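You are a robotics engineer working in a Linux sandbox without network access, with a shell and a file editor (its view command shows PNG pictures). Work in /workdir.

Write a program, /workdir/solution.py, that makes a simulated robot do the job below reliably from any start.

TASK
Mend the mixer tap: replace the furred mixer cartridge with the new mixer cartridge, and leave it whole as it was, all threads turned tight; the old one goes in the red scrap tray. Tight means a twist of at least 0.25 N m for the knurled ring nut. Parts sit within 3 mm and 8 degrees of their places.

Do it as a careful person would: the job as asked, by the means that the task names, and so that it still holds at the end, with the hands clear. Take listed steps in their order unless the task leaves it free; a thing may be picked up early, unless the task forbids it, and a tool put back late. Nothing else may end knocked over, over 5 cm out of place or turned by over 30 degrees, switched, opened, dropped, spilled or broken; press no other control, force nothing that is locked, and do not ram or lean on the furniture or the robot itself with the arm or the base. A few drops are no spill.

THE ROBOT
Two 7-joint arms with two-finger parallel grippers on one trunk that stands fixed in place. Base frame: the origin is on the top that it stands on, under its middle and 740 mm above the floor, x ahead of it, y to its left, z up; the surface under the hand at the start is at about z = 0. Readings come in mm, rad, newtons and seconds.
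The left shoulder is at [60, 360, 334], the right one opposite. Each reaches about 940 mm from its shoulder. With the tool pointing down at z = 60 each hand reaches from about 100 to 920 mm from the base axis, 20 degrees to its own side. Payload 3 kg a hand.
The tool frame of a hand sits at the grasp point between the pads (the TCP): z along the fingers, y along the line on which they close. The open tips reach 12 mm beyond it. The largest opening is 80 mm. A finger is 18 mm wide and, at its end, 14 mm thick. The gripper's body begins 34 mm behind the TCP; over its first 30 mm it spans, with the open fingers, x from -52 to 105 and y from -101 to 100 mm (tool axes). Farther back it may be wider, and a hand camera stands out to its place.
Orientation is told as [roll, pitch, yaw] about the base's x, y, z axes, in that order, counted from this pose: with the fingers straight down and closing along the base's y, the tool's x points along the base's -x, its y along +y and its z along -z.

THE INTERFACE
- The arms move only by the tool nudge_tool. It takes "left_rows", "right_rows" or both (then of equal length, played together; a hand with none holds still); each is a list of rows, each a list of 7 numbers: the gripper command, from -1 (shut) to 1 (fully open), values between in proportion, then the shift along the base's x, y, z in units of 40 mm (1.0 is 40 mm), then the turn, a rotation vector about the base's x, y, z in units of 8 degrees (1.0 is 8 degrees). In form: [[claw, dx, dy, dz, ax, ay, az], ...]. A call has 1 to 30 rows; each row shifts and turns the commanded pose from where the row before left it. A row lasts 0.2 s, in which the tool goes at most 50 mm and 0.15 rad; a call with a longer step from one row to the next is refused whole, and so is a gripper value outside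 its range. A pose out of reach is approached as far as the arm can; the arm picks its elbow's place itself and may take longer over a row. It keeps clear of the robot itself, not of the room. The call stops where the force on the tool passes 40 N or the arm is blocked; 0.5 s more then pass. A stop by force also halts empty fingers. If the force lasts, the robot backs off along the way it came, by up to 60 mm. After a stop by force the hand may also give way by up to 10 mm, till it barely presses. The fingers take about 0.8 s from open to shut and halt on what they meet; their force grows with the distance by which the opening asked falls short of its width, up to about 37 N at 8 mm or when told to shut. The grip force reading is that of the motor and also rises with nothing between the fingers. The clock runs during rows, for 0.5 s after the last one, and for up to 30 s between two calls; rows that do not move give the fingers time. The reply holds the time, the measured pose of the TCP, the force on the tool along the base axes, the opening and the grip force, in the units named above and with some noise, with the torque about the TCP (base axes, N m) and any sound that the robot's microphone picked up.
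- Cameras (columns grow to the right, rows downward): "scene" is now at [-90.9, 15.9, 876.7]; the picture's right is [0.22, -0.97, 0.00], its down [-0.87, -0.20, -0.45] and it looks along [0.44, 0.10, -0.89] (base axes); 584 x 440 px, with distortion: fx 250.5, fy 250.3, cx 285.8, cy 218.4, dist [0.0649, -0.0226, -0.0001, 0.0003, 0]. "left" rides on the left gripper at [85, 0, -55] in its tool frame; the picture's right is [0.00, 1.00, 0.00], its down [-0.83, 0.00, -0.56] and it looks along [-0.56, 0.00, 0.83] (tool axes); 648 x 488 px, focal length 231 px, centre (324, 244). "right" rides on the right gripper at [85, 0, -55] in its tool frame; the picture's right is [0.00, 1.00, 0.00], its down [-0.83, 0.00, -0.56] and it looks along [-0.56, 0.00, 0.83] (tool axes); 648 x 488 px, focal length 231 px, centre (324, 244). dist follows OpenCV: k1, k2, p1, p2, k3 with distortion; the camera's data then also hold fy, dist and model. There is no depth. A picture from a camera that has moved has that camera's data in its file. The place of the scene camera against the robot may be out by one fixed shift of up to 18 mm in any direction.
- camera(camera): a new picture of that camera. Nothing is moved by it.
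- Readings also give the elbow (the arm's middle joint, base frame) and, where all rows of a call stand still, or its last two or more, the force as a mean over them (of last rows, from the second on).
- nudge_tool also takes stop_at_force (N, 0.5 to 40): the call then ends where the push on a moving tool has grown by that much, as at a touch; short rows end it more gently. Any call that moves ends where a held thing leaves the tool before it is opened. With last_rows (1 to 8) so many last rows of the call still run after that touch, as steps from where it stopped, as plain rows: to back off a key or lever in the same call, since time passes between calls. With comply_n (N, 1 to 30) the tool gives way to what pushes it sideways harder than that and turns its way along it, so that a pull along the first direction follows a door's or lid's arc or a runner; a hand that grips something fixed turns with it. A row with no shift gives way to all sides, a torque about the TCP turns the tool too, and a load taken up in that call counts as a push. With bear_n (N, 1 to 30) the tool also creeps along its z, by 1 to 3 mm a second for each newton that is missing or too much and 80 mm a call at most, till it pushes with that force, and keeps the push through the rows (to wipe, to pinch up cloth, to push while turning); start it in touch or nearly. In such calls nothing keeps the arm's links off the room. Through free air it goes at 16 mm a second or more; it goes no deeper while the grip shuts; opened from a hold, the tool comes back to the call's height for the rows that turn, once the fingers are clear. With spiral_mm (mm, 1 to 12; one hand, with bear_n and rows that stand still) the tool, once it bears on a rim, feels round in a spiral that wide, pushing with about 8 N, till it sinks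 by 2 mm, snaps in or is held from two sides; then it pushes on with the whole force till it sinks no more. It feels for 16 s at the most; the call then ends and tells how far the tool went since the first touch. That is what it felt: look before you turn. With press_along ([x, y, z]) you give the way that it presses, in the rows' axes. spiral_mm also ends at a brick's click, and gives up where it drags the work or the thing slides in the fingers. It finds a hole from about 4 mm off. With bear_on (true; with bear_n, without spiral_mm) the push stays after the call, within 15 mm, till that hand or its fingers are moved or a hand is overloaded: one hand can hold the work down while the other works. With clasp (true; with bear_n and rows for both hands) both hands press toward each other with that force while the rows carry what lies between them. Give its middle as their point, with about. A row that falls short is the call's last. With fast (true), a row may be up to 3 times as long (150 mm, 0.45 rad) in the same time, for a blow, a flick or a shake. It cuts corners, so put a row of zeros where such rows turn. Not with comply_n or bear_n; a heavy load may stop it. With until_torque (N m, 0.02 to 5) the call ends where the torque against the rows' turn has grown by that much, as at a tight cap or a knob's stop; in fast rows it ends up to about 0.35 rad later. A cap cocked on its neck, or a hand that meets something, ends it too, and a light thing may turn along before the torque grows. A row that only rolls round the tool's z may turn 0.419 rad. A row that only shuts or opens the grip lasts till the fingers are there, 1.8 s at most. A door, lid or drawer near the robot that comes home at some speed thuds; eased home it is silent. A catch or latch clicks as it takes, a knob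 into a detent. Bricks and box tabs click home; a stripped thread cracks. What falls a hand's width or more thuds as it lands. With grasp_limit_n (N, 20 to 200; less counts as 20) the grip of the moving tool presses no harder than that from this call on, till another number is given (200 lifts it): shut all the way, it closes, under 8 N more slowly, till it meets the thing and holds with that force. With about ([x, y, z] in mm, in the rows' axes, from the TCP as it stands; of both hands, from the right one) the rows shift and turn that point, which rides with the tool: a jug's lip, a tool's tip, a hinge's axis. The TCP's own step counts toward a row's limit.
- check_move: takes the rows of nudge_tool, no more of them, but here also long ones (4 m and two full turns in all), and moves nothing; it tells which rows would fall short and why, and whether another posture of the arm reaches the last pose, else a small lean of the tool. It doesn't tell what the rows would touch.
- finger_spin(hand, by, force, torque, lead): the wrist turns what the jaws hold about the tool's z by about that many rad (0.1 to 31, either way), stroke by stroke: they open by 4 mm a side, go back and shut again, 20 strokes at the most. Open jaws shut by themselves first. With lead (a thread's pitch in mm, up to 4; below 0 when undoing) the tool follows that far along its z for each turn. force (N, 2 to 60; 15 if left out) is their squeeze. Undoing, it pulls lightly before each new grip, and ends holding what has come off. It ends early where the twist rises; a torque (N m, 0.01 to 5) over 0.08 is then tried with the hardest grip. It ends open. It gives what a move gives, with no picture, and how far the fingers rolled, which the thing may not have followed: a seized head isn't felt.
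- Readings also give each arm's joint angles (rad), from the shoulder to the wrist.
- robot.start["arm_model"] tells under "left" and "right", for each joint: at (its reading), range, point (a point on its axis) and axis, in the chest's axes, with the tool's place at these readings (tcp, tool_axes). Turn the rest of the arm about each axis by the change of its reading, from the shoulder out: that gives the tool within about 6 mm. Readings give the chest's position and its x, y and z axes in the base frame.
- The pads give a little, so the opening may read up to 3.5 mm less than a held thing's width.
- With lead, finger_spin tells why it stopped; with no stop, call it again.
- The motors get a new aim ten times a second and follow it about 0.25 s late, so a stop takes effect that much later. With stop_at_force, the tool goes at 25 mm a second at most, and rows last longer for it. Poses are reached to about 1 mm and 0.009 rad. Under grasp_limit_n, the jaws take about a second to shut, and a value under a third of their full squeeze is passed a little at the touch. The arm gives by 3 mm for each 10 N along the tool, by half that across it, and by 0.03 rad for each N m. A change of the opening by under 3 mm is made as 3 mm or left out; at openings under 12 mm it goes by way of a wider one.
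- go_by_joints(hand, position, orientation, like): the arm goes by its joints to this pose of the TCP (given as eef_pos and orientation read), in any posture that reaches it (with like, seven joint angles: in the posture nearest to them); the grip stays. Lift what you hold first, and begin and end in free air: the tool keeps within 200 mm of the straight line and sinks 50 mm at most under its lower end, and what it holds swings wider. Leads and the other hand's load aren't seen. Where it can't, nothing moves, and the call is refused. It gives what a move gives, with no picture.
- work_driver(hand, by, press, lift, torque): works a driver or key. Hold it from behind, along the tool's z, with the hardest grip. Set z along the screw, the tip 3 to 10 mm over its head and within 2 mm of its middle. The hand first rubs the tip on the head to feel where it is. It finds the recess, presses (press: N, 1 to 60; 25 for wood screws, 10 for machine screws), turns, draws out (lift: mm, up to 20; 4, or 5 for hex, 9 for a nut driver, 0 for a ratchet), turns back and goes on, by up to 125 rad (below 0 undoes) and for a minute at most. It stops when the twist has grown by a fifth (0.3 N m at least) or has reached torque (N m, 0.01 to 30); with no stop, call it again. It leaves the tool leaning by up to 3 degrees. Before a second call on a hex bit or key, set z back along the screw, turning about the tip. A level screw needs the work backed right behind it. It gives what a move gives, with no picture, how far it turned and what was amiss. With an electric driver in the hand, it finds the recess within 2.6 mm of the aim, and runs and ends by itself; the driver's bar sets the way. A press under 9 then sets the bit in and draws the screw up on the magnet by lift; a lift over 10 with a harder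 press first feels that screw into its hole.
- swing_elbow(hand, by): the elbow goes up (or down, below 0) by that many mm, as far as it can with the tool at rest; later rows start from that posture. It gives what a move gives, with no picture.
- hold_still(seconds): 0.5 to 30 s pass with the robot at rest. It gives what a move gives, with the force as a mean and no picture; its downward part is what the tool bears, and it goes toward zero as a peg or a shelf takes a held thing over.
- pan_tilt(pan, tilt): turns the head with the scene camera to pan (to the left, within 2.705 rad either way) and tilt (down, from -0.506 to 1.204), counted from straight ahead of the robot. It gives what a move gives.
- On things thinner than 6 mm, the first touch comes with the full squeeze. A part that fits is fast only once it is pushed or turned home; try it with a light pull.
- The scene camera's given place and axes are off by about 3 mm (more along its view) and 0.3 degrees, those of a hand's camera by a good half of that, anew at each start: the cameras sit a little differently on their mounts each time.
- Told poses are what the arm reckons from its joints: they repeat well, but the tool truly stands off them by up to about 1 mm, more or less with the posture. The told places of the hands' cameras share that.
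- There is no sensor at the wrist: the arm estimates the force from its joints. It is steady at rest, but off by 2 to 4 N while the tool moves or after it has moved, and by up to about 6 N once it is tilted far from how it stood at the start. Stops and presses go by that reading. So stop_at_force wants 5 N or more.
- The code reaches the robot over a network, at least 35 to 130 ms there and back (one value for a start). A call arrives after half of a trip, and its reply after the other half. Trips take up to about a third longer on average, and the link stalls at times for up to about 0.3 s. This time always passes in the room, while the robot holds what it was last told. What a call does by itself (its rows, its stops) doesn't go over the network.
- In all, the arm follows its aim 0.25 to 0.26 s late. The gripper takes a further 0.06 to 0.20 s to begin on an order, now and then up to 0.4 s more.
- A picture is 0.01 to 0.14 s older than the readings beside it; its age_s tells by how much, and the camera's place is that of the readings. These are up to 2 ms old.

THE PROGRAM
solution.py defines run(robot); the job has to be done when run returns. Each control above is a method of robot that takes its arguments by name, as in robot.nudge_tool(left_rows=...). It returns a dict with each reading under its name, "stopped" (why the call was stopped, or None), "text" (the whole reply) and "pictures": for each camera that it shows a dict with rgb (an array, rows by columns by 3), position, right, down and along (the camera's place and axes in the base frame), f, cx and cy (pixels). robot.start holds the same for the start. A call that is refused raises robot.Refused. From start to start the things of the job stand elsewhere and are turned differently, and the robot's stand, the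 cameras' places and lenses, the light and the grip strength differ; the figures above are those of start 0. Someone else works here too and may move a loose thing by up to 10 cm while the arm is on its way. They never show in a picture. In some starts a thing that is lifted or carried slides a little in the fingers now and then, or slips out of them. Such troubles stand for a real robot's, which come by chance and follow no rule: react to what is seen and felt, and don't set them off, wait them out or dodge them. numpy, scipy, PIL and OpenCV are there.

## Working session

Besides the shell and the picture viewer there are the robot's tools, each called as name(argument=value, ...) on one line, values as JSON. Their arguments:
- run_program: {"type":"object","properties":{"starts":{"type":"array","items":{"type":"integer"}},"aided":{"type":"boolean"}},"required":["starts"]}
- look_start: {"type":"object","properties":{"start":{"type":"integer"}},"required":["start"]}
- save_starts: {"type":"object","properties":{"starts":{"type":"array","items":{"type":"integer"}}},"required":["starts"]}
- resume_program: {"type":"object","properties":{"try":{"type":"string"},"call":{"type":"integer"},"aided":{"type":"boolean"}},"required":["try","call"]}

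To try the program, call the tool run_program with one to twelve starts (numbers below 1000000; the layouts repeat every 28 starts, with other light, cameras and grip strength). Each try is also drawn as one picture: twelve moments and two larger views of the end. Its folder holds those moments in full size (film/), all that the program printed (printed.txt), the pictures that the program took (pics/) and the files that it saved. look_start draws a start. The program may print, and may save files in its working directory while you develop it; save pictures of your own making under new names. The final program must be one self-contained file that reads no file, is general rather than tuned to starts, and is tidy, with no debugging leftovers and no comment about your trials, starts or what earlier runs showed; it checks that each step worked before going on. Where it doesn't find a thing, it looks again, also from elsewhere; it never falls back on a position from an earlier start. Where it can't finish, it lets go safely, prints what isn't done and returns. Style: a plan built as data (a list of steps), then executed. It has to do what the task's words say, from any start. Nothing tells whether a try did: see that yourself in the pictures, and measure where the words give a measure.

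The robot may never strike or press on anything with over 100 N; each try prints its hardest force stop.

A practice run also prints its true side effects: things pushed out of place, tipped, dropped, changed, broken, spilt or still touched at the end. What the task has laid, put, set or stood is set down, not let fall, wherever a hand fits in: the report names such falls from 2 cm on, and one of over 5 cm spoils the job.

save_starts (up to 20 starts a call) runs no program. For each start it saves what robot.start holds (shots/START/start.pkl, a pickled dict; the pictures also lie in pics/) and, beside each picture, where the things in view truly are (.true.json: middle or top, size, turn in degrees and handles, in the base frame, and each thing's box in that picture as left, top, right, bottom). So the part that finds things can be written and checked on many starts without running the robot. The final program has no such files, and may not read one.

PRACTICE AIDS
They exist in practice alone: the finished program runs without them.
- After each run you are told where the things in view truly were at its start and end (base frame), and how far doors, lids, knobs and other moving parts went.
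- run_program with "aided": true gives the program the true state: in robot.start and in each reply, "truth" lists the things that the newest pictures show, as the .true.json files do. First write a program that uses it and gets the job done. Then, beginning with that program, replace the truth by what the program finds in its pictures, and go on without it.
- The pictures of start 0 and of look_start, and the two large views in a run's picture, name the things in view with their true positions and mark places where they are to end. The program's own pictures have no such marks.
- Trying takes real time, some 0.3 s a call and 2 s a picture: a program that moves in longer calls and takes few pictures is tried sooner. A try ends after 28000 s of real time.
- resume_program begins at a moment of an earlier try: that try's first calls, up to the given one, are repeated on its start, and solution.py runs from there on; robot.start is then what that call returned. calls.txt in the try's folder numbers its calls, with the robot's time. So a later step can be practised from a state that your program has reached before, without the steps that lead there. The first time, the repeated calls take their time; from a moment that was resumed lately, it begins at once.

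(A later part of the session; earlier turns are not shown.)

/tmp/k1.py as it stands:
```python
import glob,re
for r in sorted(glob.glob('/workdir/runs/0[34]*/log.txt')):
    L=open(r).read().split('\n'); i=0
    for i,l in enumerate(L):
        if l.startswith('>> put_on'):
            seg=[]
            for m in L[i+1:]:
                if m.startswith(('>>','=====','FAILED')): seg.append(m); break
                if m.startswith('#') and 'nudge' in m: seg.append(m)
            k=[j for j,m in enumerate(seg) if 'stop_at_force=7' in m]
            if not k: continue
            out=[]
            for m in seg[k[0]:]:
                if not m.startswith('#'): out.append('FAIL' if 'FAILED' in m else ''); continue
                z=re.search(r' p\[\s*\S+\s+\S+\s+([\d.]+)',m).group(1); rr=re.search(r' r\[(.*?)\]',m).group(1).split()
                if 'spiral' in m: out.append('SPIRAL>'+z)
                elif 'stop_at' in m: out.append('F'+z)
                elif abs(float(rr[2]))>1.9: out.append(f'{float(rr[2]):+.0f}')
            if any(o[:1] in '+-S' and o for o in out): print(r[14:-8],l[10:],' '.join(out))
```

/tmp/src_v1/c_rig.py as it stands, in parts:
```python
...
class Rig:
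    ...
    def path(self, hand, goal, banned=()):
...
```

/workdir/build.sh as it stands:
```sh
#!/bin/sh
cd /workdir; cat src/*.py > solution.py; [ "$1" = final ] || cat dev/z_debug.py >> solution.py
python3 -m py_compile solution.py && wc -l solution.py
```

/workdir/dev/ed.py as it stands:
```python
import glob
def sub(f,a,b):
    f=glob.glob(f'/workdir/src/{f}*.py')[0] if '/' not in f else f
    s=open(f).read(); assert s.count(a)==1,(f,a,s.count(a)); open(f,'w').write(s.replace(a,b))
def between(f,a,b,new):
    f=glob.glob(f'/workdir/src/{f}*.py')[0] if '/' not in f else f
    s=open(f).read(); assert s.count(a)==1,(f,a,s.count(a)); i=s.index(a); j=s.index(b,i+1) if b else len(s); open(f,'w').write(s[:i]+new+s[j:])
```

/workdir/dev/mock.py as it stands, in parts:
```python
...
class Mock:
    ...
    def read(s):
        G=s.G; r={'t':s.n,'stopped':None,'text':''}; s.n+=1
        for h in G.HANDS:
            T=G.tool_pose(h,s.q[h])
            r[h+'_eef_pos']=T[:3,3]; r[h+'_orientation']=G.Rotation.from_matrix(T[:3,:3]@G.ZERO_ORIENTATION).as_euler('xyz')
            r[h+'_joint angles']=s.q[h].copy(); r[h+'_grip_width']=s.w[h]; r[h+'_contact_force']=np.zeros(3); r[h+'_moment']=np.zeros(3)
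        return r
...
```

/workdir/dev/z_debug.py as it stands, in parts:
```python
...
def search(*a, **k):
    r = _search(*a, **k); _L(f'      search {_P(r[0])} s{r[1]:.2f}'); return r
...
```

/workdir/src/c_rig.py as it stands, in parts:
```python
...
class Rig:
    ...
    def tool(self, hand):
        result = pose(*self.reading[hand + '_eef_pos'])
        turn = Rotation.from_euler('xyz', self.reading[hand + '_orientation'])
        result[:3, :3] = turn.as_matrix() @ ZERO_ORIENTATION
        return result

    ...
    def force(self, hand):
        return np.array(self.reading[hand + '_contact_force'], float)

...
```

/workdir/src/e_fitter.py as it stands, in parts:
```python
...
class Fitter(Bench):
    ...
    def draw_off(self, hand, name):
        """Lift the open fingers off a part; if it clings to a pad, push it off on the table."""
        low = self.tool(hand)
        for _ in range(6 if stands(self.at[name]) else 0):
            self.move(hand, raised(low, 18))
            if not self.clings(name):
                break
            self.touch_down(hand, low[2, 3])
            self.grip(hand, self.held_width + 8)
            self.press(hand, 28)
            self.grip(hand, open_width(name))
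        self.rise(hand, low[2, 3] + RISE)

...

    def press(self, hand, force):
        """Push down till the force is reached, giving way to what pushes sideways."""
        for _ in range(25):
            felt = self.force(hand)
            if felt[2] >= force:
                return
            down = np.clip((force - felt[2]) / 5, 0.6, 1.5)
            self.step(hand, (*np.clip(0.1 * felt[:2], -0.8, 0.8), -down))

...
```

run_program(starts=[77,78,79,80,81,82,83,85,88,91,95,101])

```text
start 77: the program ran to its end; ended at 835 s after 507 calls; force stops 0; side effects: none; picture: runs/047_start77/film.png
truly, at the start (base frame, mm): mixer tap middle [204.0, 185.0, 53.0], turned -115.0 degrees; new mixer cartridge middle [257.0, 396.0, 44.0], turned -98.0 degrees; tap lever middle [203.0, 185.0, 150.0], turned -115.0 degrees; chrome shroud middle [229.0, 173.0, 109.0], turned -115.0 degrees; red scrap tray top [237.0, -58.0, 4.0], turned -59.0 degrees; leaflet middle [462.0, 311.0, 133.0], turned -96.0 degrees; grey spares tray middle [259.0, 396.0, 6.0], turned -98.0 degrees
truly, at the end (base frame, mm): mixer tap middle [204.0, 184.0, 53.0], turned -115.0 degrees; new mixer cartridge middle [227.0, 173.0, 114.0], turned -115.0 degrees; tap lever middle [203.0, 185.0, 150.0], turned -115.0 degrees; chrome shroud middle [229.0, 173.0, 109.0], turned -115.0 degrees; furred mixer cartridge middle [238.0, -59.0, 44.0], turned -149.0 degrees; red scrap tray top [237.0, -58.0, 4.0], turned -59.0 degrees
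The tap is mended.

start 78: the program ran to its end; ended at 780 s after 501 calls; force stops 0; side effects: none; picture: runs/047_start78/film.png
truly, at the start (base frame, mm): mixer tap middle [532.0, 45.0, 53.0], turned 72.0 degrees; new mixer cartridge middle [408.0, -174.0, 44.0], turned 81.0 degrees; tap lever middle [533.0, 45.0, 150.0], turned 72.0 degrees; chrome shroud middle [506.0, 54.0, 109.0], turned 72.0 degrees; red scrap tray top [440.0, 272.0, 4.0], turned 76.0 degrees; red scrap tray middle [440.0, 272.0, 15.0], turned 76.0 degrees; grey spares tray middle [406.0, -174.0, 6.0], turned 81.0 degrees
truly, at the end (base frame, mm): mixer tap middle [532.0, 45.0, 53.0], turned 72.0 degrees; tap lever middle [533.0, 45.0, 150.0], turned 71.0 degrees; chrome shroud middle [506.0, 54.0, 109.0], turned 71.0 degrees; furred mixer cartridge middle [441.0, 274.0, 44.0], turned 122.0 degrees; red scrap tray top [440.0, 272.0, 4.0], turned 76.0 degrees
The tap is mended.

start 79: the program ran to its end; ended at 932 s after 574 calls; force stops 0; side effects: none; picture: runs/047_start79/film.png
truly, at the start (base frame, mm): mixer tap middle [186.0, 149.0, 53.0], turned -99.0 degrees; new mixer cartridge middle [264.0, 410.0, 44.0], turned -105.0 degrees; tap lever middle [186.0, 149.0, 150.0], turned -99.0 degrees; chrome shroud middle [213.0, 145.0, 109.0], turned -99.0 degrees; red scrap tray top [278.0, -65.0, 4.0], turned -76.0 degrees; leaflet middle [477.0, 254.0, 133.0], turned -84.0 degrees; grey spares tray middle [266.0, 409.0, 6.0], turned -105.0 degrees; red scrap tray middle [278.0, -65.0, 15.0], turned -76.0 degrees
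truly, at the end (base frame, mm): mixer tap middle [186.0, 148.0, 53.0], turned -99.0 degrees; new mixer cartridge middle [212.0, 144.0, 114.0], turned -99.0 degrees; tap lever middle [185.0, 148.0, 150.0], turned -99.0 degrees; chrome shroud middle [214.0, 144.0, 109.0], turned -95.0 degrees; furred mixer cartridge middle [277.0, -64.0, 44.0], turned -120.0 degrees; red scrap tray top [279.0, -65.0, 4.0], turned -76.0 degrees
The tap is mended.

start 80: the program ran to its end; ended at 891 s after 519 calls; force stops 0; side effects: none; picture: runs/047_start80/film.png
truly, at the start (base frame, mm): mixer tap middle [187.0, 129.0, 53.0], turned -99.0 degrees; new mixer cartridge middle [248.0, 401.0, 44.0], turned -116.0 degrees; tap lever middle [186.0, 129.0, 150.0], turned -99.0 degrees; chrome shroud middle [214.0, 125.0, 109.0], turned -99.0 degrees; red scrap tray top [223.0, -44.0, 4.0], turned -93.0 degrees; leaflet middle [474.0, 155.0, 133.0], turned -81.0 degrees; grey spares tray middle [250.0, 401.0, 6.0], turned -116.0 degrees
truly, at the end (base frame, mm): mixer tap middle [187.0, 129.0, 53.0], turned -99.0 degrees; new mixer cartridge middle [213.0, 125.0, 114.0], turned -99.0 degrees; tap lever middle [186.0, 130.0, 150.0], turned -99.0 degrees; chrome shroud middle [214.0, 125.0, 109.0], turned -103.0 degrees; furred mixer cartridge middle [222.0, -43.0, 44.0], turned -138.0 degrees; red scrap tray top [223.0, -44.0, 4.0], turned -93.0 degrees
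The tap is mended.

start 81: the program ran to its end; ended at 963 s after 567 calls; force stops 0; side effects: none; picture: runs/047_start81/film.png
truly, at the start (base frame, mm): mixer tap middle [160.0, 175.0, 53.0], turned -57.0 degrees; tap lever middle [159.0, 174.0, 150.0], turned -57.0 degrees; chrome shroud middle [183.0, 190.0, 109.0], turned -57.0 degrees; red scrap tray top [278.0, -49.0, 4.0], turned -74.0 degrees; leaflet middle [461.0, 306.0, 133.0], turned -98.0 degrees; grey spares tray middle [259.0, 414.0, 6.0], turned -92.0 degrees
truly, at the end (base frame, mm): mixer tap middle [160.0, 174.0, 53.0], turned -57.0 degrees; tap lever middle [160.0, 174.0, 150.0], turned -58.0 degrees; chrome shroud middle [183.0, 189.0, 109.0], turned -58.0 degrees; furred mixer cartridge middle [278.0, -51.0, 44.0], turned -74.0 degrees; red scrap tray top [278.0, -49.0, 4.0], turned -74.0 degrees
Trying to put the shroud on: the shroud is not to be seen.
The tap is mended.

start 82: the program ran to its end; ended at 817 s after 502 calls; force stops 0; side effects: none; picture: runs/047_start82/film.png
truly, at the start (base frame, mm): mixer tap middle [120.0, 181.0, 53.0], turned -94.0 degrees; tap lever middle [119.0, 181.0, 150.0], turned -94.0 degrees; chrome shroud middle [147.0, 180.0, 109.0], turned -94.0 degrees; red scrap tray top [206.0, -28.0, 4.0], turned -63.0 degrees; leaflet middle [460.0, 231.0, 133.0], turned -77.0 degrees; grey spares tray middle [246.0, 405.0, 6.0], turned -91.0 degrees
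truly, at the end (base frame, mm): mixer tap middle [121.0, 181.0, 53.0], turned -94.0 degrees; tap lever middle [120.0, 181.0, 150.0], turned -94.0 degrees; chrome shroud middle [148.0, 179.0, 109.0], turned -94.0 degrees; furred mixer cartridge middle [204.0, -27.0, 44.0], turned -153.0 degrees; red scrap tray top [206.0, -28.0, 4.0], turned -63.0 degrees
The tap is mended.

start 83: the program ran to its end; ended at 938 s after 544 calls; force stops 1, the hardest at 40 N; side effects: none; picture: runs/047_start83/film.png
truly, at the start (base frame, mm): mixer tap middle [208.0, 108.0, 53.0], turned -108.0 degrees; new mixer cartridge middle [213.0, 312.0, 44.0], turned -98.0 degrees; tap lever middle [208.0, 108.0, 150.0], turned -108.0 degrees; chrome shroud middle [234.0, 99.0, 109.0], turned -108.0 degrees; red scrap tray top [231.0, -135.0, 4.0], turned -115.0 degrees; leaflet middle [445.0, 109.0, 133.0], turned -88.0 degrees; grey spares tray middle [215.0, 312.0, 6.0], turned -98.0 degrees
truly, at the end (base frame, mm): mixer tap middle [208.0, 107.0, 53.0], turned -108.0 degrees; tap lever middle [208.0, 107.0, 150.0], turned -108.0 degrees; chrome shroud middle [235.0, 98.0, 109.0], turned -108.0 degrees; furred mixer cartridge middle [232.0, -130.0, 44.0], turned -115.0 degrees; red scrap tray top [231.0, -135.0, 4.0], turned -115.0 degrees
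The tap is mended.

start 85: the program ran to its end; ended at 869 s after 520 calls; force stops 0; side effects: none; picture: runs/047_start85/film.png
truly, at the start (base frame, mm): mixer tap middle [94.0, 179.0, 53.0], turned -118.0 degrees; new mixer cartridge middle [219.0, 407.0, 44.0], turned -80.0 degrees; tap lever middle [94.0, 179.0, 150.0], turned -118.0 degrees; chrome shroud middle [119.0, 166.0, 109.0], turned -118.0 degrees; red scrap tray top [226.0, -53.0, 4.0], turned -87.0 degrees; leaflet middle [458.0, 183.0, 133.0], turned -80.0 degrees; grey spares tray middle [221.0, 407.0, 6.0], turned -80.0 degrees
truly, at the end (base frame, mm): mixer tap middle [95.0, 177.0, 53.0], turned -119.0 degrees; new mixer cartridge middle [118.0, 165.0, 114.0], turned -118.0 degrees; tap lever middle [95.0, 178.0, 150.0], turned -119.0 degrees; chrome shroud middle [119.0, 164.0, 109.0], turned -119.0 degrees; furred mixer cartridge middle [226.0, -53.0, 44.0], turned -132.0 degrees; red scrap tray top [226.0, -53.0, 4.0], turned -87.0 degrees
Trying to put the ring nut on: the nut is not to be seen.
The tap is mended.

start 88: the program ran to its end; ended at 1015 s after 542 calls; force stops 0; side effects: none; picture: runs/047_start88/film.png
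truly, at the start (base frame, mm): mixer tap middle [136.0, -93.0, 53.0], turned 42.0 degrees; new mixer cartridge middle [-119.0, -174.0, 44.0], turned 48.0 degrees; tap lever middle [136.0, -93.0, 150.0], turned 42.0 degrees; chrome shroud middle [117.0, -73.0, 109.0], turned 42.0 degrees; red scrap tray top [232.0, 88.0, 4.0], turned 20.0 degrees; red scrap tray middle [232.0, 88.0, 15.0], turned 20.0 degrees
truly, at the end (base frame, mm): mixer tap middle [135.0, -91.0, 53.0], turned 42.0 degrees; tap lever middle [136.0, -91.0, 150.0], turned 42.0 degrees; chrome shroud middle [117.0, -70.0, 109.0], turned 42.0 degrees; furred mixer cartridge middle [234.0, 90.0, 44.0], turned 111.0 degrees; red scrap tray top [232.0, 88.0, 4.0], turned 20.0 degrees
The tap is mended.

start 91: the program ran to its end; ended at 858 s after 505 calls; force stops 0; side effects: none; picture: runs/047_start91/film.png
truly, at the start (base frame, mm): mixer tap middle [120.0, 180.0, 53.0], turned -88.0 degrees; new mixer cartridge middle [256.0, 405.0, 44.0], turned -79.0 degrees; tap lever middle [119.0, 180.0, 150.0], turned -88.0 degrees; chrome shroud middle [147.0, 181.0, 109.0], turned -88.0 degrees; red scrap tray top [202.0, -50.0, 4.0], turned -61.0 degrees; leaflet middle [477.0, 200.0, 133.0], turned -96.0 degrees; grey spares tray middle [258.0, 405.0, 6.0], turned -79.0 degrees
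truly, at the end (base frame, mm): mixer tap middle [120.0, 180.0, 53.0], turned -88.0 degrees; new mixer cartridge middle [145.0, 180.0, 114.0], turned -89.0 degrees; tap lever middle [119.0, 180.0, 150.0], turned -89.0 degrees; chrome shroud middle [147.0, 181.0, 109.0], turned -88.0 degrees; furred mixer cartridge middle [200.0, -51.0, 44.0], turned -61.0 degrees; red scrap tray top [202.0, -49.0, 4.0], turned -61.0 degrees
The tap is mended.

start 95: the program ran to its end; ended at 936 s after 556 calls; force stops 0; side effects: none; picture: runs/047_start95/film.png
truly, at the start (base frame, mm): mixer tap middle [188.0, -117.0, 53.0], turned 26.0 degrees; new mixer cartridge middle [-111.0, -175.0, 44.0], turned 45.0 degrees; tap lever middle [189.0, -118.0, 150.0], turned 26.0 degrees; chrome shroud middle [176.0, -92.0, 109.0], turned 26.0 degrees; red scrap tray top [233.0, 126.0, 4.0], turned 57.0 degrees; red scrap tray middle [233.0, 126.0, 15.0], turned 57.0 degrees
truly, at the end (base frame, mm): mixer tap middle [188.0, -117.0, 53.0], turned 25.0 degrees; tap lever middle [188.0, -118.0, 150.0], turned 25.0 degrees; chrome shroud middle [176.0, -92.0, 109.0], turned 25.0 degrees; furred mixer cartridge middle [235.0, 123.0, 44.0], turned 12.0 degrees; red scrap tray top [233.0, 126.0, 4.0], turned 57.0 degrees
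The tap is mended.

start 101: the program ran to its end; ended at 844 s after 508 calls; force stops 0; side effects: none; picture: runs/047_start101/film.png
truly, at the start (base frame, mm): mixer tap middle [418.0, -81.0, 53.0], turned 86.0 degrees; new mixer cartridge middle [406.0, -245.0, 44.0], turned 104.0 degrees; tap lever middle [418.0, -81.0, 150.0], turned 86.0 degrees; chrome shroud middle [390.0, -79.0, 109.0], turned 86.0 degrees; red scrap tray top [429.0, 203.0, 4.0], turned 90.0 degrees; grey spares tray middle [404.0, -246.0, 6.0], turned 104.0 degrees; red scrap tray middle [429.0, 203.0, 15.0], turned 90.0 degrees
truly, at the end (base frame, mm): mixer tap middle [417.0, -81.0, 53.0], turned 86.0 degrees; tap lever middle [418.0, -80.0, 150.0], turned 87.0 degrees; chrome shroud middle [390.0, -79.0, 109.0], turned 86.0 degrees; furred mixer cartridge middle [432.0, 202.0, 44.0], turned 91.0 degrees; red scrap tray top [429.0, 203.0, 4.0], turned 90.0 degrees
The tap is mended.
```

```bash
cd /workdir; sed -i "s#0\[34\]\*#0[4-9]*#" /tmp/k1.py; sed -i "s/for r in sorted(glob.glob('\/workdir\/runs\/0\[4-9\]\*\/log.txt')):/import sys\nfor r in sorted(glob.glob('\/workdir\/runs\/'+sys.argv[1]+'*\/log.txt')):/" /tmp/k1.py; python3 /tmp/k1.py 047; grep -c "CLING=True" runs/047*/log.txt; grep -n "FAILED" runs/047*/log.txt | cut -c1-200; grep -n -B6 -A6 "40 N\|passed" runs/047_start83/log.txt | grep -v "^[0-9]*-      " | cut -c1-330 | head -40
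```

```text
047_start79 lever F164.7 F164.6 +2 +2 -4 -2 -2 +4 +4 +2 +2 -8 -6 -2 +8 F163.4 F149.7 F149.7 
047_start82 ring F166. F165.8 +2 -2 F140.1 F140.1 
047_start85 nut F131.5 F131.1 +2 +2 -4 F123. F122. F122. 
runs/047_start101/log.txt:0
runs/047_start77/log.txt:0
runs/047_start78/log.txt:0
runs/047_start79/log.txt:0
runs/047_start80/log.txt:0
runs/047_start81/log.txt:0
runs/047_start82/log.txt:0
runs/047_start83/log.txt:1
runs/047_start85/log.txt:0
runs/047_start88/log.txt:0
runs/047_start91/log.txt:0
runs/047_start95/log.txt:0
runs/047_start81/log.txt:680:FAILED Failure('the shroud is not to be seen') ['install:1943', 'fetch:1600', 'pick_up:1474', 'line_up:1432', 'sight:1253']
runs/047_start85/log.txt:462:FAILED Failure('the nut is not to be seen') ['install:1943', 'fetch:1600', 'pick_up:1474', 'line_up:1432', 'sight:1253']
88-    clings CLING=True 0.8s
89-#47 nudge r g72 d[  0.    0.  -17.4] r[0. 0. 0.] n9 stop_at_force=7.0 -> t97.0 p[ 419.5 -249.6   17.2] o[ -0.8   -2.18 140.6 ] F[-0.6 -0.7 -0.8] M0.15 w71.6  
90-#48 nudge r g56 d[0. 0. 0.] r[0. 0. 0.] n1  -> t98.2 p[ 419.4 -249.6   16.7] o[ -0.8   -2.12 140.6 ] F[-0.8 -1.4 -0.7] M0.12 w55.6  
91-#49 nudge r g56 d[-0.08 -0.14 -1.5 ] r[0. 0. 0.] n1  -> t99.0 p[ 419.5 -249.5   16.5] o[ -0.69  -2.06 140.49] F[-1.5 -1.   3. ] M0.1 w55.6  
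92-#50 nudge r g56 d[-0.15 -0.1  -1.5 ] r[0. 0. 0.] n1  -> t99.9 p[ 419.6 -249.5   16.4] o[ -0.46  -2.12 140.49] F[-2.5 -0.5  6.9] M0.07 w55.6  
93:#51 nudge r g56 d[-0.25 -0.05 -1.5 ] r[0. 0. 0.] n1  -> t101.1 p[ 419.6 -250.7   13.2] o[ -0.4   -2.29 140.43] F[2.2 0.5 9.1] M0.01 w55.6  STOP stopped in row 1 (right hand): the force on the tool passed its limit at 40 N (the readings are from after the stop); the commanded pose is now the measured one
94-#52 nudge r g56 d[ 0.22  0.05 -1.5 ] r[0. 0. 0.] n1  -> t102.0 p[ 419.5 -250.6   13.2] o[ -0.17  -2.18 140.37] F[0.4 0.4 5. ] M0.03 w55.6  
95-#53 nudge r g56 d[ 0.04  0.04 -1.5 ] r[0. 0. 0.] n1  -> t102.8 p[ 419.6 -250.6   13. ] o[  0.    -2.12 140.32] F[-1.1  1.3 11.3] M-0.02 w55.6  
96-#54 nudge r g56 d[-0.11  0.13 -1.5 ] r[0. 0. 0.] n1  -> t103.6 p[ 419.6 -250.6   13. ] o[  0.    -2.12 140.32] F[-2.3  1.1 15.2] M-0.02 w55.6  
97-#55 nudge r g56 d[-0.23  0.11 -1.5 ] r[0. 0. 0.] n1  -> t104.5 p[ 419.5 -250.6   13. ] o[  0.    -2.01 140.32] F[-4.   0.5 21.8] M-0.01 w55.6  
98-#56 nudge r g56 d[-0.4   0.05 -1.24] r[0. 0. 0.] n1  -> t105.3 p[ 419.5 -250.6   13. ] o[  0.    -1.89 140.32] F[-4.5  0.2 24.3] M0.0 w55.6  
99-#57 nudge r g56 d[-0.45  0.02 -0.74] r[0. 0. 0.] n1  -> t106.1 p[ 419.5 -250.6   13. ] o[  0.    -1.83 140.32] F[-1.3  0.5 23.3] M-0.01 w55.6  
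```

```bash
cd /workdir && for s in 81 85; do grep -n -B16 -A3 "FAILED" runs/047_start$s/log.txt | cut -c1-200; grep -n "match \[\|examine" runs/047_start$s/log.txt | cut -c1-160; done
```

```text
664-      fit [183.9 188.7 111.0 h-147.5 t0.0] -> [183.9 188.5 109.4 h-144.6 t0.0] q0.33 
665-#415 nudge r g66 d[ 0.   0.  24.8] r[0. 0. 0.] n2  -> t736.6 p[183.8 188.7 215. ] o[  -0.17    0.4  -154.3 ] F[ 0.1 -1.8 -0.3] M-0.22 w65.9  
666-===== put the shroud on
667->> pick_up shroud
668-#416 go_by r  -> t740.3 p[354.7 129.1 278.5] o[   0.06    0.   -148.68] F[-0.8  0.1  0.1] M-0.08 w65.9 q[ 0.77  0.13  0.26  2.06 -0.04  0.96 -2.63] 
669-#417 go_by r  -> t742.0 p[541.6 -49.  283.3] o[  -0.11    0.11 -139.97] F[-1.1 -0.2  0.8] M-0.3 w65.9 q[ 0.48  0.13  0.1   2.04 -0.01  0.97 -3.26] 
670-#418 go_by r  -> t743.2 p[539.1 -50.1 138.6] o[   0.      0.   -139.97] F[-0.1 -0.9  0.2] M-0.06 w65.9 q[ 0.55  0.35  0.03  2.15 -0.02  0.64 -3.25] 
671-    get_to True right side -140 lean 0 merit 49 at [539.4 -50.1 0.0 h180.0 t0.0] 0.4s
672-#420 PIC right 
673-      search [538.7 -50.8 0.0 h180.0 t0.0] s1.33
674-      fit [539.4 -50.1 0.0 h180.0 t0.0] -> [539.4 -50.3 0.0 h180.0 t0.0] q0.78 
675-      fit [538.7 -50.8 0.0 h180.0 t0.0] -> [539.4 -50.3 0.0 h180.0 t0.0] q0.78 
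676-    sight [539.4 -50.3 0.0 h180.0 t0.0] moved 0.2  0.4s
677-#421 nudge r g79 d[  0.    0.  -87.6] r[0. 0. 0.] n22 stop_at_force=9.0 -> t749.0 p[539.2 -49.8  51.3] o[   0.      0.11 -139.97] F[ 0.1 -0.6  0.2] M-0.12 w79.0  
678-#422 PIC right 
679-      fit [539.4 -50.3 0.0 h180.0 t0.0] -> [539.4 -50.3 0.0 h180.0 t0.0] q0.00 
680:FAILED Failure('the shroud is not to be seen') ['install:1943', 'fetch:1600', 'pick_up:1474', 'line_up:1432', 'sight:1253']
681-#423 nudge r g79 d[ 0.   0.  78.7] r[0. 0. 0.] n4  -> t750.6 p[538.9 -50.1 130. ] o[   0.      0.23 -139.97] F[-0.7 -0.7  0. ] M-0.2 w79.0  
682-===== put the shroud on
683->> pick_up shroud
446-      fit [118.9 162.7 75.0 h151.2 t0.0] -> [119.1 162.9 74.7 h149.9 t0.0] q0.51 
447-      fit [118.9 162.7 81.0 h151.2 t0.0] -> [119.2 163.0 79.1 h149.0 t0.0] q0.25 
448-      fit [118.9 162.7 87.0 h151.2 t0.0] -> [119.2 162.4 87.6 h150.3 t0.0] q0.20 
449-#255 nudge r g48 d[ 0.   0.  28.5] r[0. 0. 0.] n2  -> t452.4 p[118.9 162.2 215.6] o[  0.11 -30.37 106.23] F[-0.5 -0.1 -1.4] M-0.16 w48.0  
450-===== put the ring nut on
451->> pick_up nut
452-#256 go_by r  -> t457.1 p[ 420.9 -190.1  128.5] o[ 0.   -0.23 50.02] F[ 0.8  0.8 -0.4] M0.12 w48.0 q[ 0.9  -0.02 -0.46  2.73 -0.02  0.42 -0.42] 
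453-    get_to True right side -160 lean 0 merit 37 at [421.1 -189.4 0.0 h30.0 t0.0] 0.1s
454-#258 PIC right 
455-      search [421.1 -189.4 0.0 h30.0 t0.0] s1.18
456-      fit [421.1 -189.4 0.0 h30.0 t0.0] -> [421.2 -189.5 0.0 h30.0 t0.0] q0.91 
457-      fit [421.1 -189.4 0.0 h30.0 t0.0] -> [421.2 -189.5 0.0 h30.0 t0.0] q0.91 
458-    sight [421.2 -189.5 0.0 h30.0 t0.0] moved 0.2  0.4s
459-#259 nudge r g72 d[  0.   0. -91.] r[0. 0. 0.] n23 stop_at_force=9.0 -> t463.0 p[ 421.5 -189.6   35.5] o[ 0.   -0.06 50.08] F[ 0.3 -0.2 -0.9] M0.25 w71.8  
460-#260 PIC right 
461-      fit [421.2 -189.5 0.0 h30.0 t0.0] -> [421.2 -189.5 0.0 h30.0 t0.0] q0.00 
462:FAILED Failure('the nut is not to be seen') ['install:1943', 'fetch:1600', 'pick_up:1474', 'line_up:1432', 'sight:1253']
463-#261 nudge r g72 d[ 0.   0.  94.5] r[0. 0. 0.] n5  -> t464.8 p[ 420.6 -190.3  130.6] o[-0.11 -0.06 50.08] F[ 0.9  0.1 -0.3] M0.06 w71.8  
464-===== put the ring nut on
465->> pick_up nut
```

```bash
cd /workdir && sed -n 43,112p runs/047_start83/log.txt | cut -c1-200; python3 - <<'EOF'
import glob,re,collections
C=collections.Counter()
for r in sorted(glob.glob('/workdir/runs/0*/log.txt')):
    L=open(r).read().split('\n')
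    for i,l in enumerate(L):
        if l=='===== take the lever off':
            for m in L[i:i+12]:
                k=re.search(r'get_to True (\w+) side (\S+) lean (\S+)',m)
                if k: C[k.group(2)]+=1; 
                if k and any(x in r for x in ('036_start10','040_start61','047_start83')): print(r,m)
                if k: break
            break
print(C)
EOF
```

```text
===== take the lever off
>> pick_up lever
#28 go_by r  -> t59.1 p[233.9  97.9 214.7] o[   0.11    0.   -178.08] F[-0.5 -0.7 -1.3] M0.1 w80.0 q[ 1.13  0.    0.08  2.4   0.    0.74 -1.97] 
    get_to True right side -160 lean 0 merit 34 at [234.3 97.5 132.0 h161.9 t0.0] 0.1s
#30 PIC right 
      search [235.6 98.8 0.0 h168.1 t0.0] s1.00
      fit [234.3 97.5 0.0 h161.9 t0.0] -> [233.8 97.8 0.0 h161.9 t0.0] q0.77 
      fit [235.6 98.8 0.0 h168.1 t0.0] -> [233.8 97.8 0.0 h161.9 t0.0] q0.77 
    sight [233.8 97.8 0.0 h161.9 t0.0] moved 0.6  0.9s
#31 nudge r g72 d[  0.    0.  -27.7] r[0. 0. 0.] n7 stop_at_force=9.0 -> t62.4 p[234.   97.9 187.3] o[   0.11    0.   -177.9 ] F[-0.1  0.2  1. ] M0.14 w72.0  
#32 PIC right 
      fit [233.8 97.8 0.0 h161.9 t0.0] -> [233.8 97.9 0.0 h161.9 t0.0] q0.76 
    sight [233.8 97.9 0.0 h161.9 t0.0] moved 0.1  0.1s
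#33 nudge r g72 d[  0.    0.  -38.3] r[0. 0. 0.] n10 stop_at_force=9.0 -> t65.3 p[234.2  97.6 149. ] o[   0.11    0.   -177.9 ] F[ 0.2 -1.7 -0.3] M0.11 w72.0  
#34 nudge r g0 d[0. 0. 0.] r[0. 0. 0.] n1  -> t67.0 p[234.2  97.8 149.1] o[   0.     0.  -177.9] F[ 0.7 -1.3 -0.1] M0.08 w47.6  
#35 nudge r g0 d[ 0.   0.  39.9] r[0. 0. 0.] n10  -> t69.7 p[234.   97.  188.7] o[   0.11    0.   -177.9 ] F[-0.4 -0.3 -3.1] M-0.12 w47.6  
#36 nudge r g0 d[ 0.   0.  26.3] r[0. 0. 0.] n2  -> t70.7 p[235.   98.  215.4] o[   0.     0.  -177.9] F[ 1.  -0.6 -1.9] M-0.18 w47.6  
>> park
#37 nudge r g0 d[ 185.33 -348.27    0.  ] r[ -0.    -0.   -41.88] n20  -> t80.2 p[ 420.3 -250.4  215.7] o[  0.29   0.   139.97] F[-0.6  0.1 -2.8] M0.05 w47.6  
#38 nudge r g0 d[   0.     0.  -128.3] r[0. 0. 0.] n7  -> t82.2 p[ 420.5 -250.8   87.4] o[  0.29   0.11 139.97] F[-1.1 -1.8 -1. ] M0.14 w47.6  
    get_to True right side -40 lean 0 merit 25 at [420.0 -250.0 0.0 h0.0 t0.0] 0.4s
#40 PIC right 
      fit [420.1 -250.6 70.3 h119.8 t0.3] -> [421.1 -251.7 72.6 h119.6 t2.5] q0.82 
      fit [420.1 -250.6 70.3 h115.8 t0.3] -> [421.1 -251.7 72.6 h119.6 t2.5] q0.82 
      fit [420.1 -250.6 70.3 h123.8 t0.3] -> [421.1 -251.7 72.5 h123.4 t2.5] q0.69 
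      fit [420.1 -250.6 66.3 h119.8 t0.3] -> [419.5 -250.2 70.9 h118.7 t4.9] q0.32 
      fit [420.1 -250.6 66.3 h115.8 t0.3] -> [420.9 -251.6 67.1 h116.5 t2.2] q0.17 
      fit [420.1 -250.6 66.3 h123.8 t0.3] -> [421.7 -252.3 65.9 h125.6 t5.0] q0.27 
      fit [420.1 -250.6 62.3 h119.8 t0.3] -> [420.3 -251.8 62.9 h123.4 t2.5] q0.21 
      fit [420.1 -250.6 62.3 h115.8 t0.3] -> [420.8 -251.5 62.5 h114.9 t1.2] q0.16 
      fit [420.1 -250.6 62.3 h123.8 t0.3] -> [420.8 -252.0 62.2 h126.3 t2.7] q0.24 
      fit [420.1 -250.6 58.3 h119.8 t0.3] -> [420.2 -251.5 60.6 h123.4 t2.3] q0.20 
      fit [420.1 -250.6 58.3 h115.8 t0.3] -> [420.4 -251.4 60.7 h112.4 t1.2] q0.17 
      fit [420.1 -250.6 58.3 h123.8 t0.3] -> [420.5 -251.9 60.2 h126.8 t2.3] q0.21 
    sight_held in hand [ 1.03  0.19 14.84]  2.7s
>> set_down
#41 nudge r g0 d[ -0.51   0.67 -42.53] r[2.19 1.14 0.22] n3  -> t86.5 p[ 419.9 -249.3   44.2] o[ -0.86  -2.18 140.49] F[-0.4 -0.1 -1.7] M0.09 w47.6  
#42 nudge r g0 d[  0.     0.   -36.33] r[0. 0. 0.] n19 stop_at_force=7.0 -> t90.5 p[ 419.7 -250.    16.6] o[ -0.8   -2.18 140.6 ] F[0.3 0.2 0. ] M0.15 w47.6  STOP stopped in row 17 (right hand): the f
#43 nudge r g0 d[ 0.    0.   -8.73] r[0. 0. 0.] n5 stop_at_force=7.0 -> t91.7 p[ 419.6 -250.1   16.6] o[ -0.8   -2.18 140.6 ] F[-0.2  0.   0.3] M0.12 w47.6  STOP stopped in row 3 (right hand): the for
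#44 nudge r g72 d[0. 0. 0.] r[0. 0. 0.] n1  -> t92.9 p[ 419.6 -250.2   16.7] o[ -0.69  -2.12 140.6 ] F[ 0.6  0.1 -0.1] M0.13 w71.6  
#45 nudge r g72 d[ 0.  0. 18.] r[0. 0. 0.] n1  -> t93.7 p[ 419.1 -250.1   34.1] o[ -0.8   -2.18 140.49] F[-0.2 -0.6 -1.7] M-0.14 w71.6  
#46 PIC right 
      fit [420.0 -250.0 0.0 h120.0 t0.0] -> [418.8 -247.9 -1.2 h123.8 t0.6] q0.14 
      fit [427.1 -241.1 19.4 h120.1 t0.1] -> [425.5 -240.4 18.5 h117.4 t1.9] q0.13 
      fit [411.8 -259.6 19.1 h120.1 t0.1] -> [412.3 -259.4 18.8 h120.1 t0.9] q0.82 
    clings CLING=True 0.8s
#47 nudge r g72 d[  0.    0.  -17.4] r[0. 0. 0.] n9 stop_at_force=7.0 -> t97.0 p[ 419.5 -249.6   17.2] o[ -0.8   -2.18 140.6 ] F[-0.6 -0.7 -0.8] M0.15 w71.6  
#48 nudge r g56 d[0. 0. 0.] r[0. 0. 0.] n1  -> t98.2 p[ 419.4 -249.6   16.7] o[ -0.8   -2.12 140.6 ] F[-0.8 -1.4 -0.7] M0.12 w55.6  
#49 nudge r g56 d[-0.08 -0.14 -1.5 ] r[0. 0. 0.] n1  -> t99.0 p[ 419.5 -249.5   16.5] o[ -0.69  -2.06 140.49] F[-1.5 -1.   3. ] M0.1 w55.6  
#50 nudge r g56 d[-0.15 -0.1  -1.5 ] r[0. 0. 0.] n1  -> t99.9 p[ 419.6 -249.5   16.4] o[ -0.46  -2.12 140.49] F[-2.5 -0.5  6.9] M0.07 w55.6  
#51 nudge r g56 d[-0.25 -0.05 -1.5 ] r[0. 0. 0.] n1  -> t101.1 p[ 419.6 -250.7   13.2] o[ -0.4   -2.29 140.43] F[2.2 0.5 9.1] M0.01 w55.6  STOP stopped in row 1 (right hand): the force on the tool pas
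#52 nudge r g56 d[ 0.22  0.05 -1.5 ] r[0. 0. 0.] n1  -> t102.0 p[ 419.5 -250.6   13.2] o[ -0.17  -2.18 140.37] F[0.4 0.4 5. ] M0.03 w55.6  
#53 nudge r g56 d[ 0.04  0.04 -1.5 ] r[0. 0. 0.] n1  -> t102.8 p[ 419.6 -250.6   13. ] o[  0.    -2.12 140.32] F[-1.1  1.3 11.3] M-0.02 w55.6  
#54 nudge r g56 d[-0.11  0.13 -1.5 ] r[0. 0. 0.] n1  -> t103.6 p[ 419.6 -250.6   13. ] o[  0.    -2.12 140.32] F[-2.3  1.1 15.2] M-0.02 w55.6  
#55 nudge r g56 d[-0.23  0.11 -1.5 ] r[0. 0. 0.] n1  -> t104.5 p[ 419.5 -250.6   13. ] o[  0.    -2.01 140.32] F[-4.   0.5 21.8] M-0.01 w55.6  
#56 nudge r g56 d[-0.4   0.05 -1.24] r[0. 0. 0.] n1  -> t105.3 p[ 419.5 -250.6   13. ] o[  0.    -1.89 140.32] F[-4.5  0.2 24.3] M0.0 w55.6  
#57 nudge r g56 d[-0.45  0.02 -0.74] r[0. 0. 0.] n1  -> t106.1 p[ 419.5 -250.6   13. ] o[  0.    -1.83 140.32] F[-1.3  0.5 23.3] M-0.01 w55.6  
#58 nudge r g56 d[-0.13  0.05 -0.94] r[0. 0. 0.] n1  -> t106.9 p[ 419.5 -250.5   13. ] o[  0.    -1.83 140.32] F[-2.1 -0.1 26.3] M0.0 w55.6  
#59 nudge r g56 d[-0.21 -0.01 -0.6 ] r[0. 0. 0.] n1  -> t107.8 p[ 419.5 -250.5   12.9] o[  0.    -1.72 140.32] F[-2.7 -3.3 29.5] M0.05 w55.6  
#60 nudge r g72 d[0. 0. 0.] r[0. 0. 0.] n1  -> t109.5 p[ 419.2 -250.8   13. ] o[  0.    -1.72 140.32] F[ 0.2 -0.8  0.2] M-0.08 w71.6  
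#61 nudge r g72 d[ 0.24  0.36 21.7 ] r[ 0.47 -0.08  0.16] n2  -> t110.6 p[ 418.3 -249.7   25.8] o[ -0.97  -2.46 140.32] F[-0.2 -1.  -0.3] M-0.23 w71.6  
#62 nudge r g72 d[ 0.78 -0.3   8.9 ] r[-0.26 -0.05  0.18] n1  -> t111.4 p[ 419.  -249.9   34.2] o[ -0.97  -2.52 140.78] F[-0.9 -1.2 -1. ] M-0.15 w71.6  
#63 PIC right 
      fit [420.0 -250.0 0.0 h120.0 t0.0] -> [417.7 -252.5 0.9 h120.4 t0.2] q0.88 
      fit [426.9 -240.8 19.5 h120.4 t0.5] -> [424.6 -239.2 17.6 h117.2 t1.3] q0.13 
      fit [411.7 -259.4 19.1 h120.4 t0.5] -> [411.7 -258.0 20.0 h119.6 t1.7] q0.14 
    clings CLING=False 0.9s
#64 nudge r g72 d[ 0.   0.  92.5] r[0. 0. 0.] n5  -> t114.0 p[ 418.9 -250.8  127.5] o[ -0.74  -2.18 140.78] F[-1.  -0.5  0.6] M-0.19 w71.6  
#65 PIC right 
      search [416.9 -251.9 0.0 h120.9 t0.0] s1.15
/workdir/runs/036_start10/log.txt     get_to True right side -20 lean 0 merit 34 at [226.4 185.9 132.0 h-160.4 t0.0] 0.0s
/workdir/runs/040_start61/log.txt     get_to True right side 142 lean 0 merit 31 at [132.8 174.4 132.0 h-169.8 t0.0] 0.1s
/workdir/runs/047_start83/log.txt     get_to True right side -160 lean 0 merit 34 at [234.3 97.5 132.0 h161.9 t0.0] 0.1s
Counter({'142': 23, '38': 9, '-142': 6, '160': 6, '20': 5, '-38': 4, '0': 3, '-20': 3, '-160': 3, '40': 1})
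```

```bash
cd /workdir && python3 - <<'EOF'
import sys; sys.path.insert(0,'dev')
from ed import *
sub('e_', '''    def press(self, hand, force):
        """Push down till the force is reached, giving way to what pushes sideways."""
        for _ in range(25):
            felt = self.force(hand)
            if felt[2] >= force:
''','''    def press(self, hand, force, lowest=0.0):
        """Push down till a force or a height is reached, giving way to what pushes sideways."""
        for _ in range(25):
            felt = self.force(hand)
            if felt[2] >= force or self.tool(hand)[2, 3] < lowest:
''')
sub('e_', "self.press(hand, 28)", "self.press(hand, 28, low[2, 3] - 2)")
EOF
./build.sh
```

```text
2187 solution.py
```

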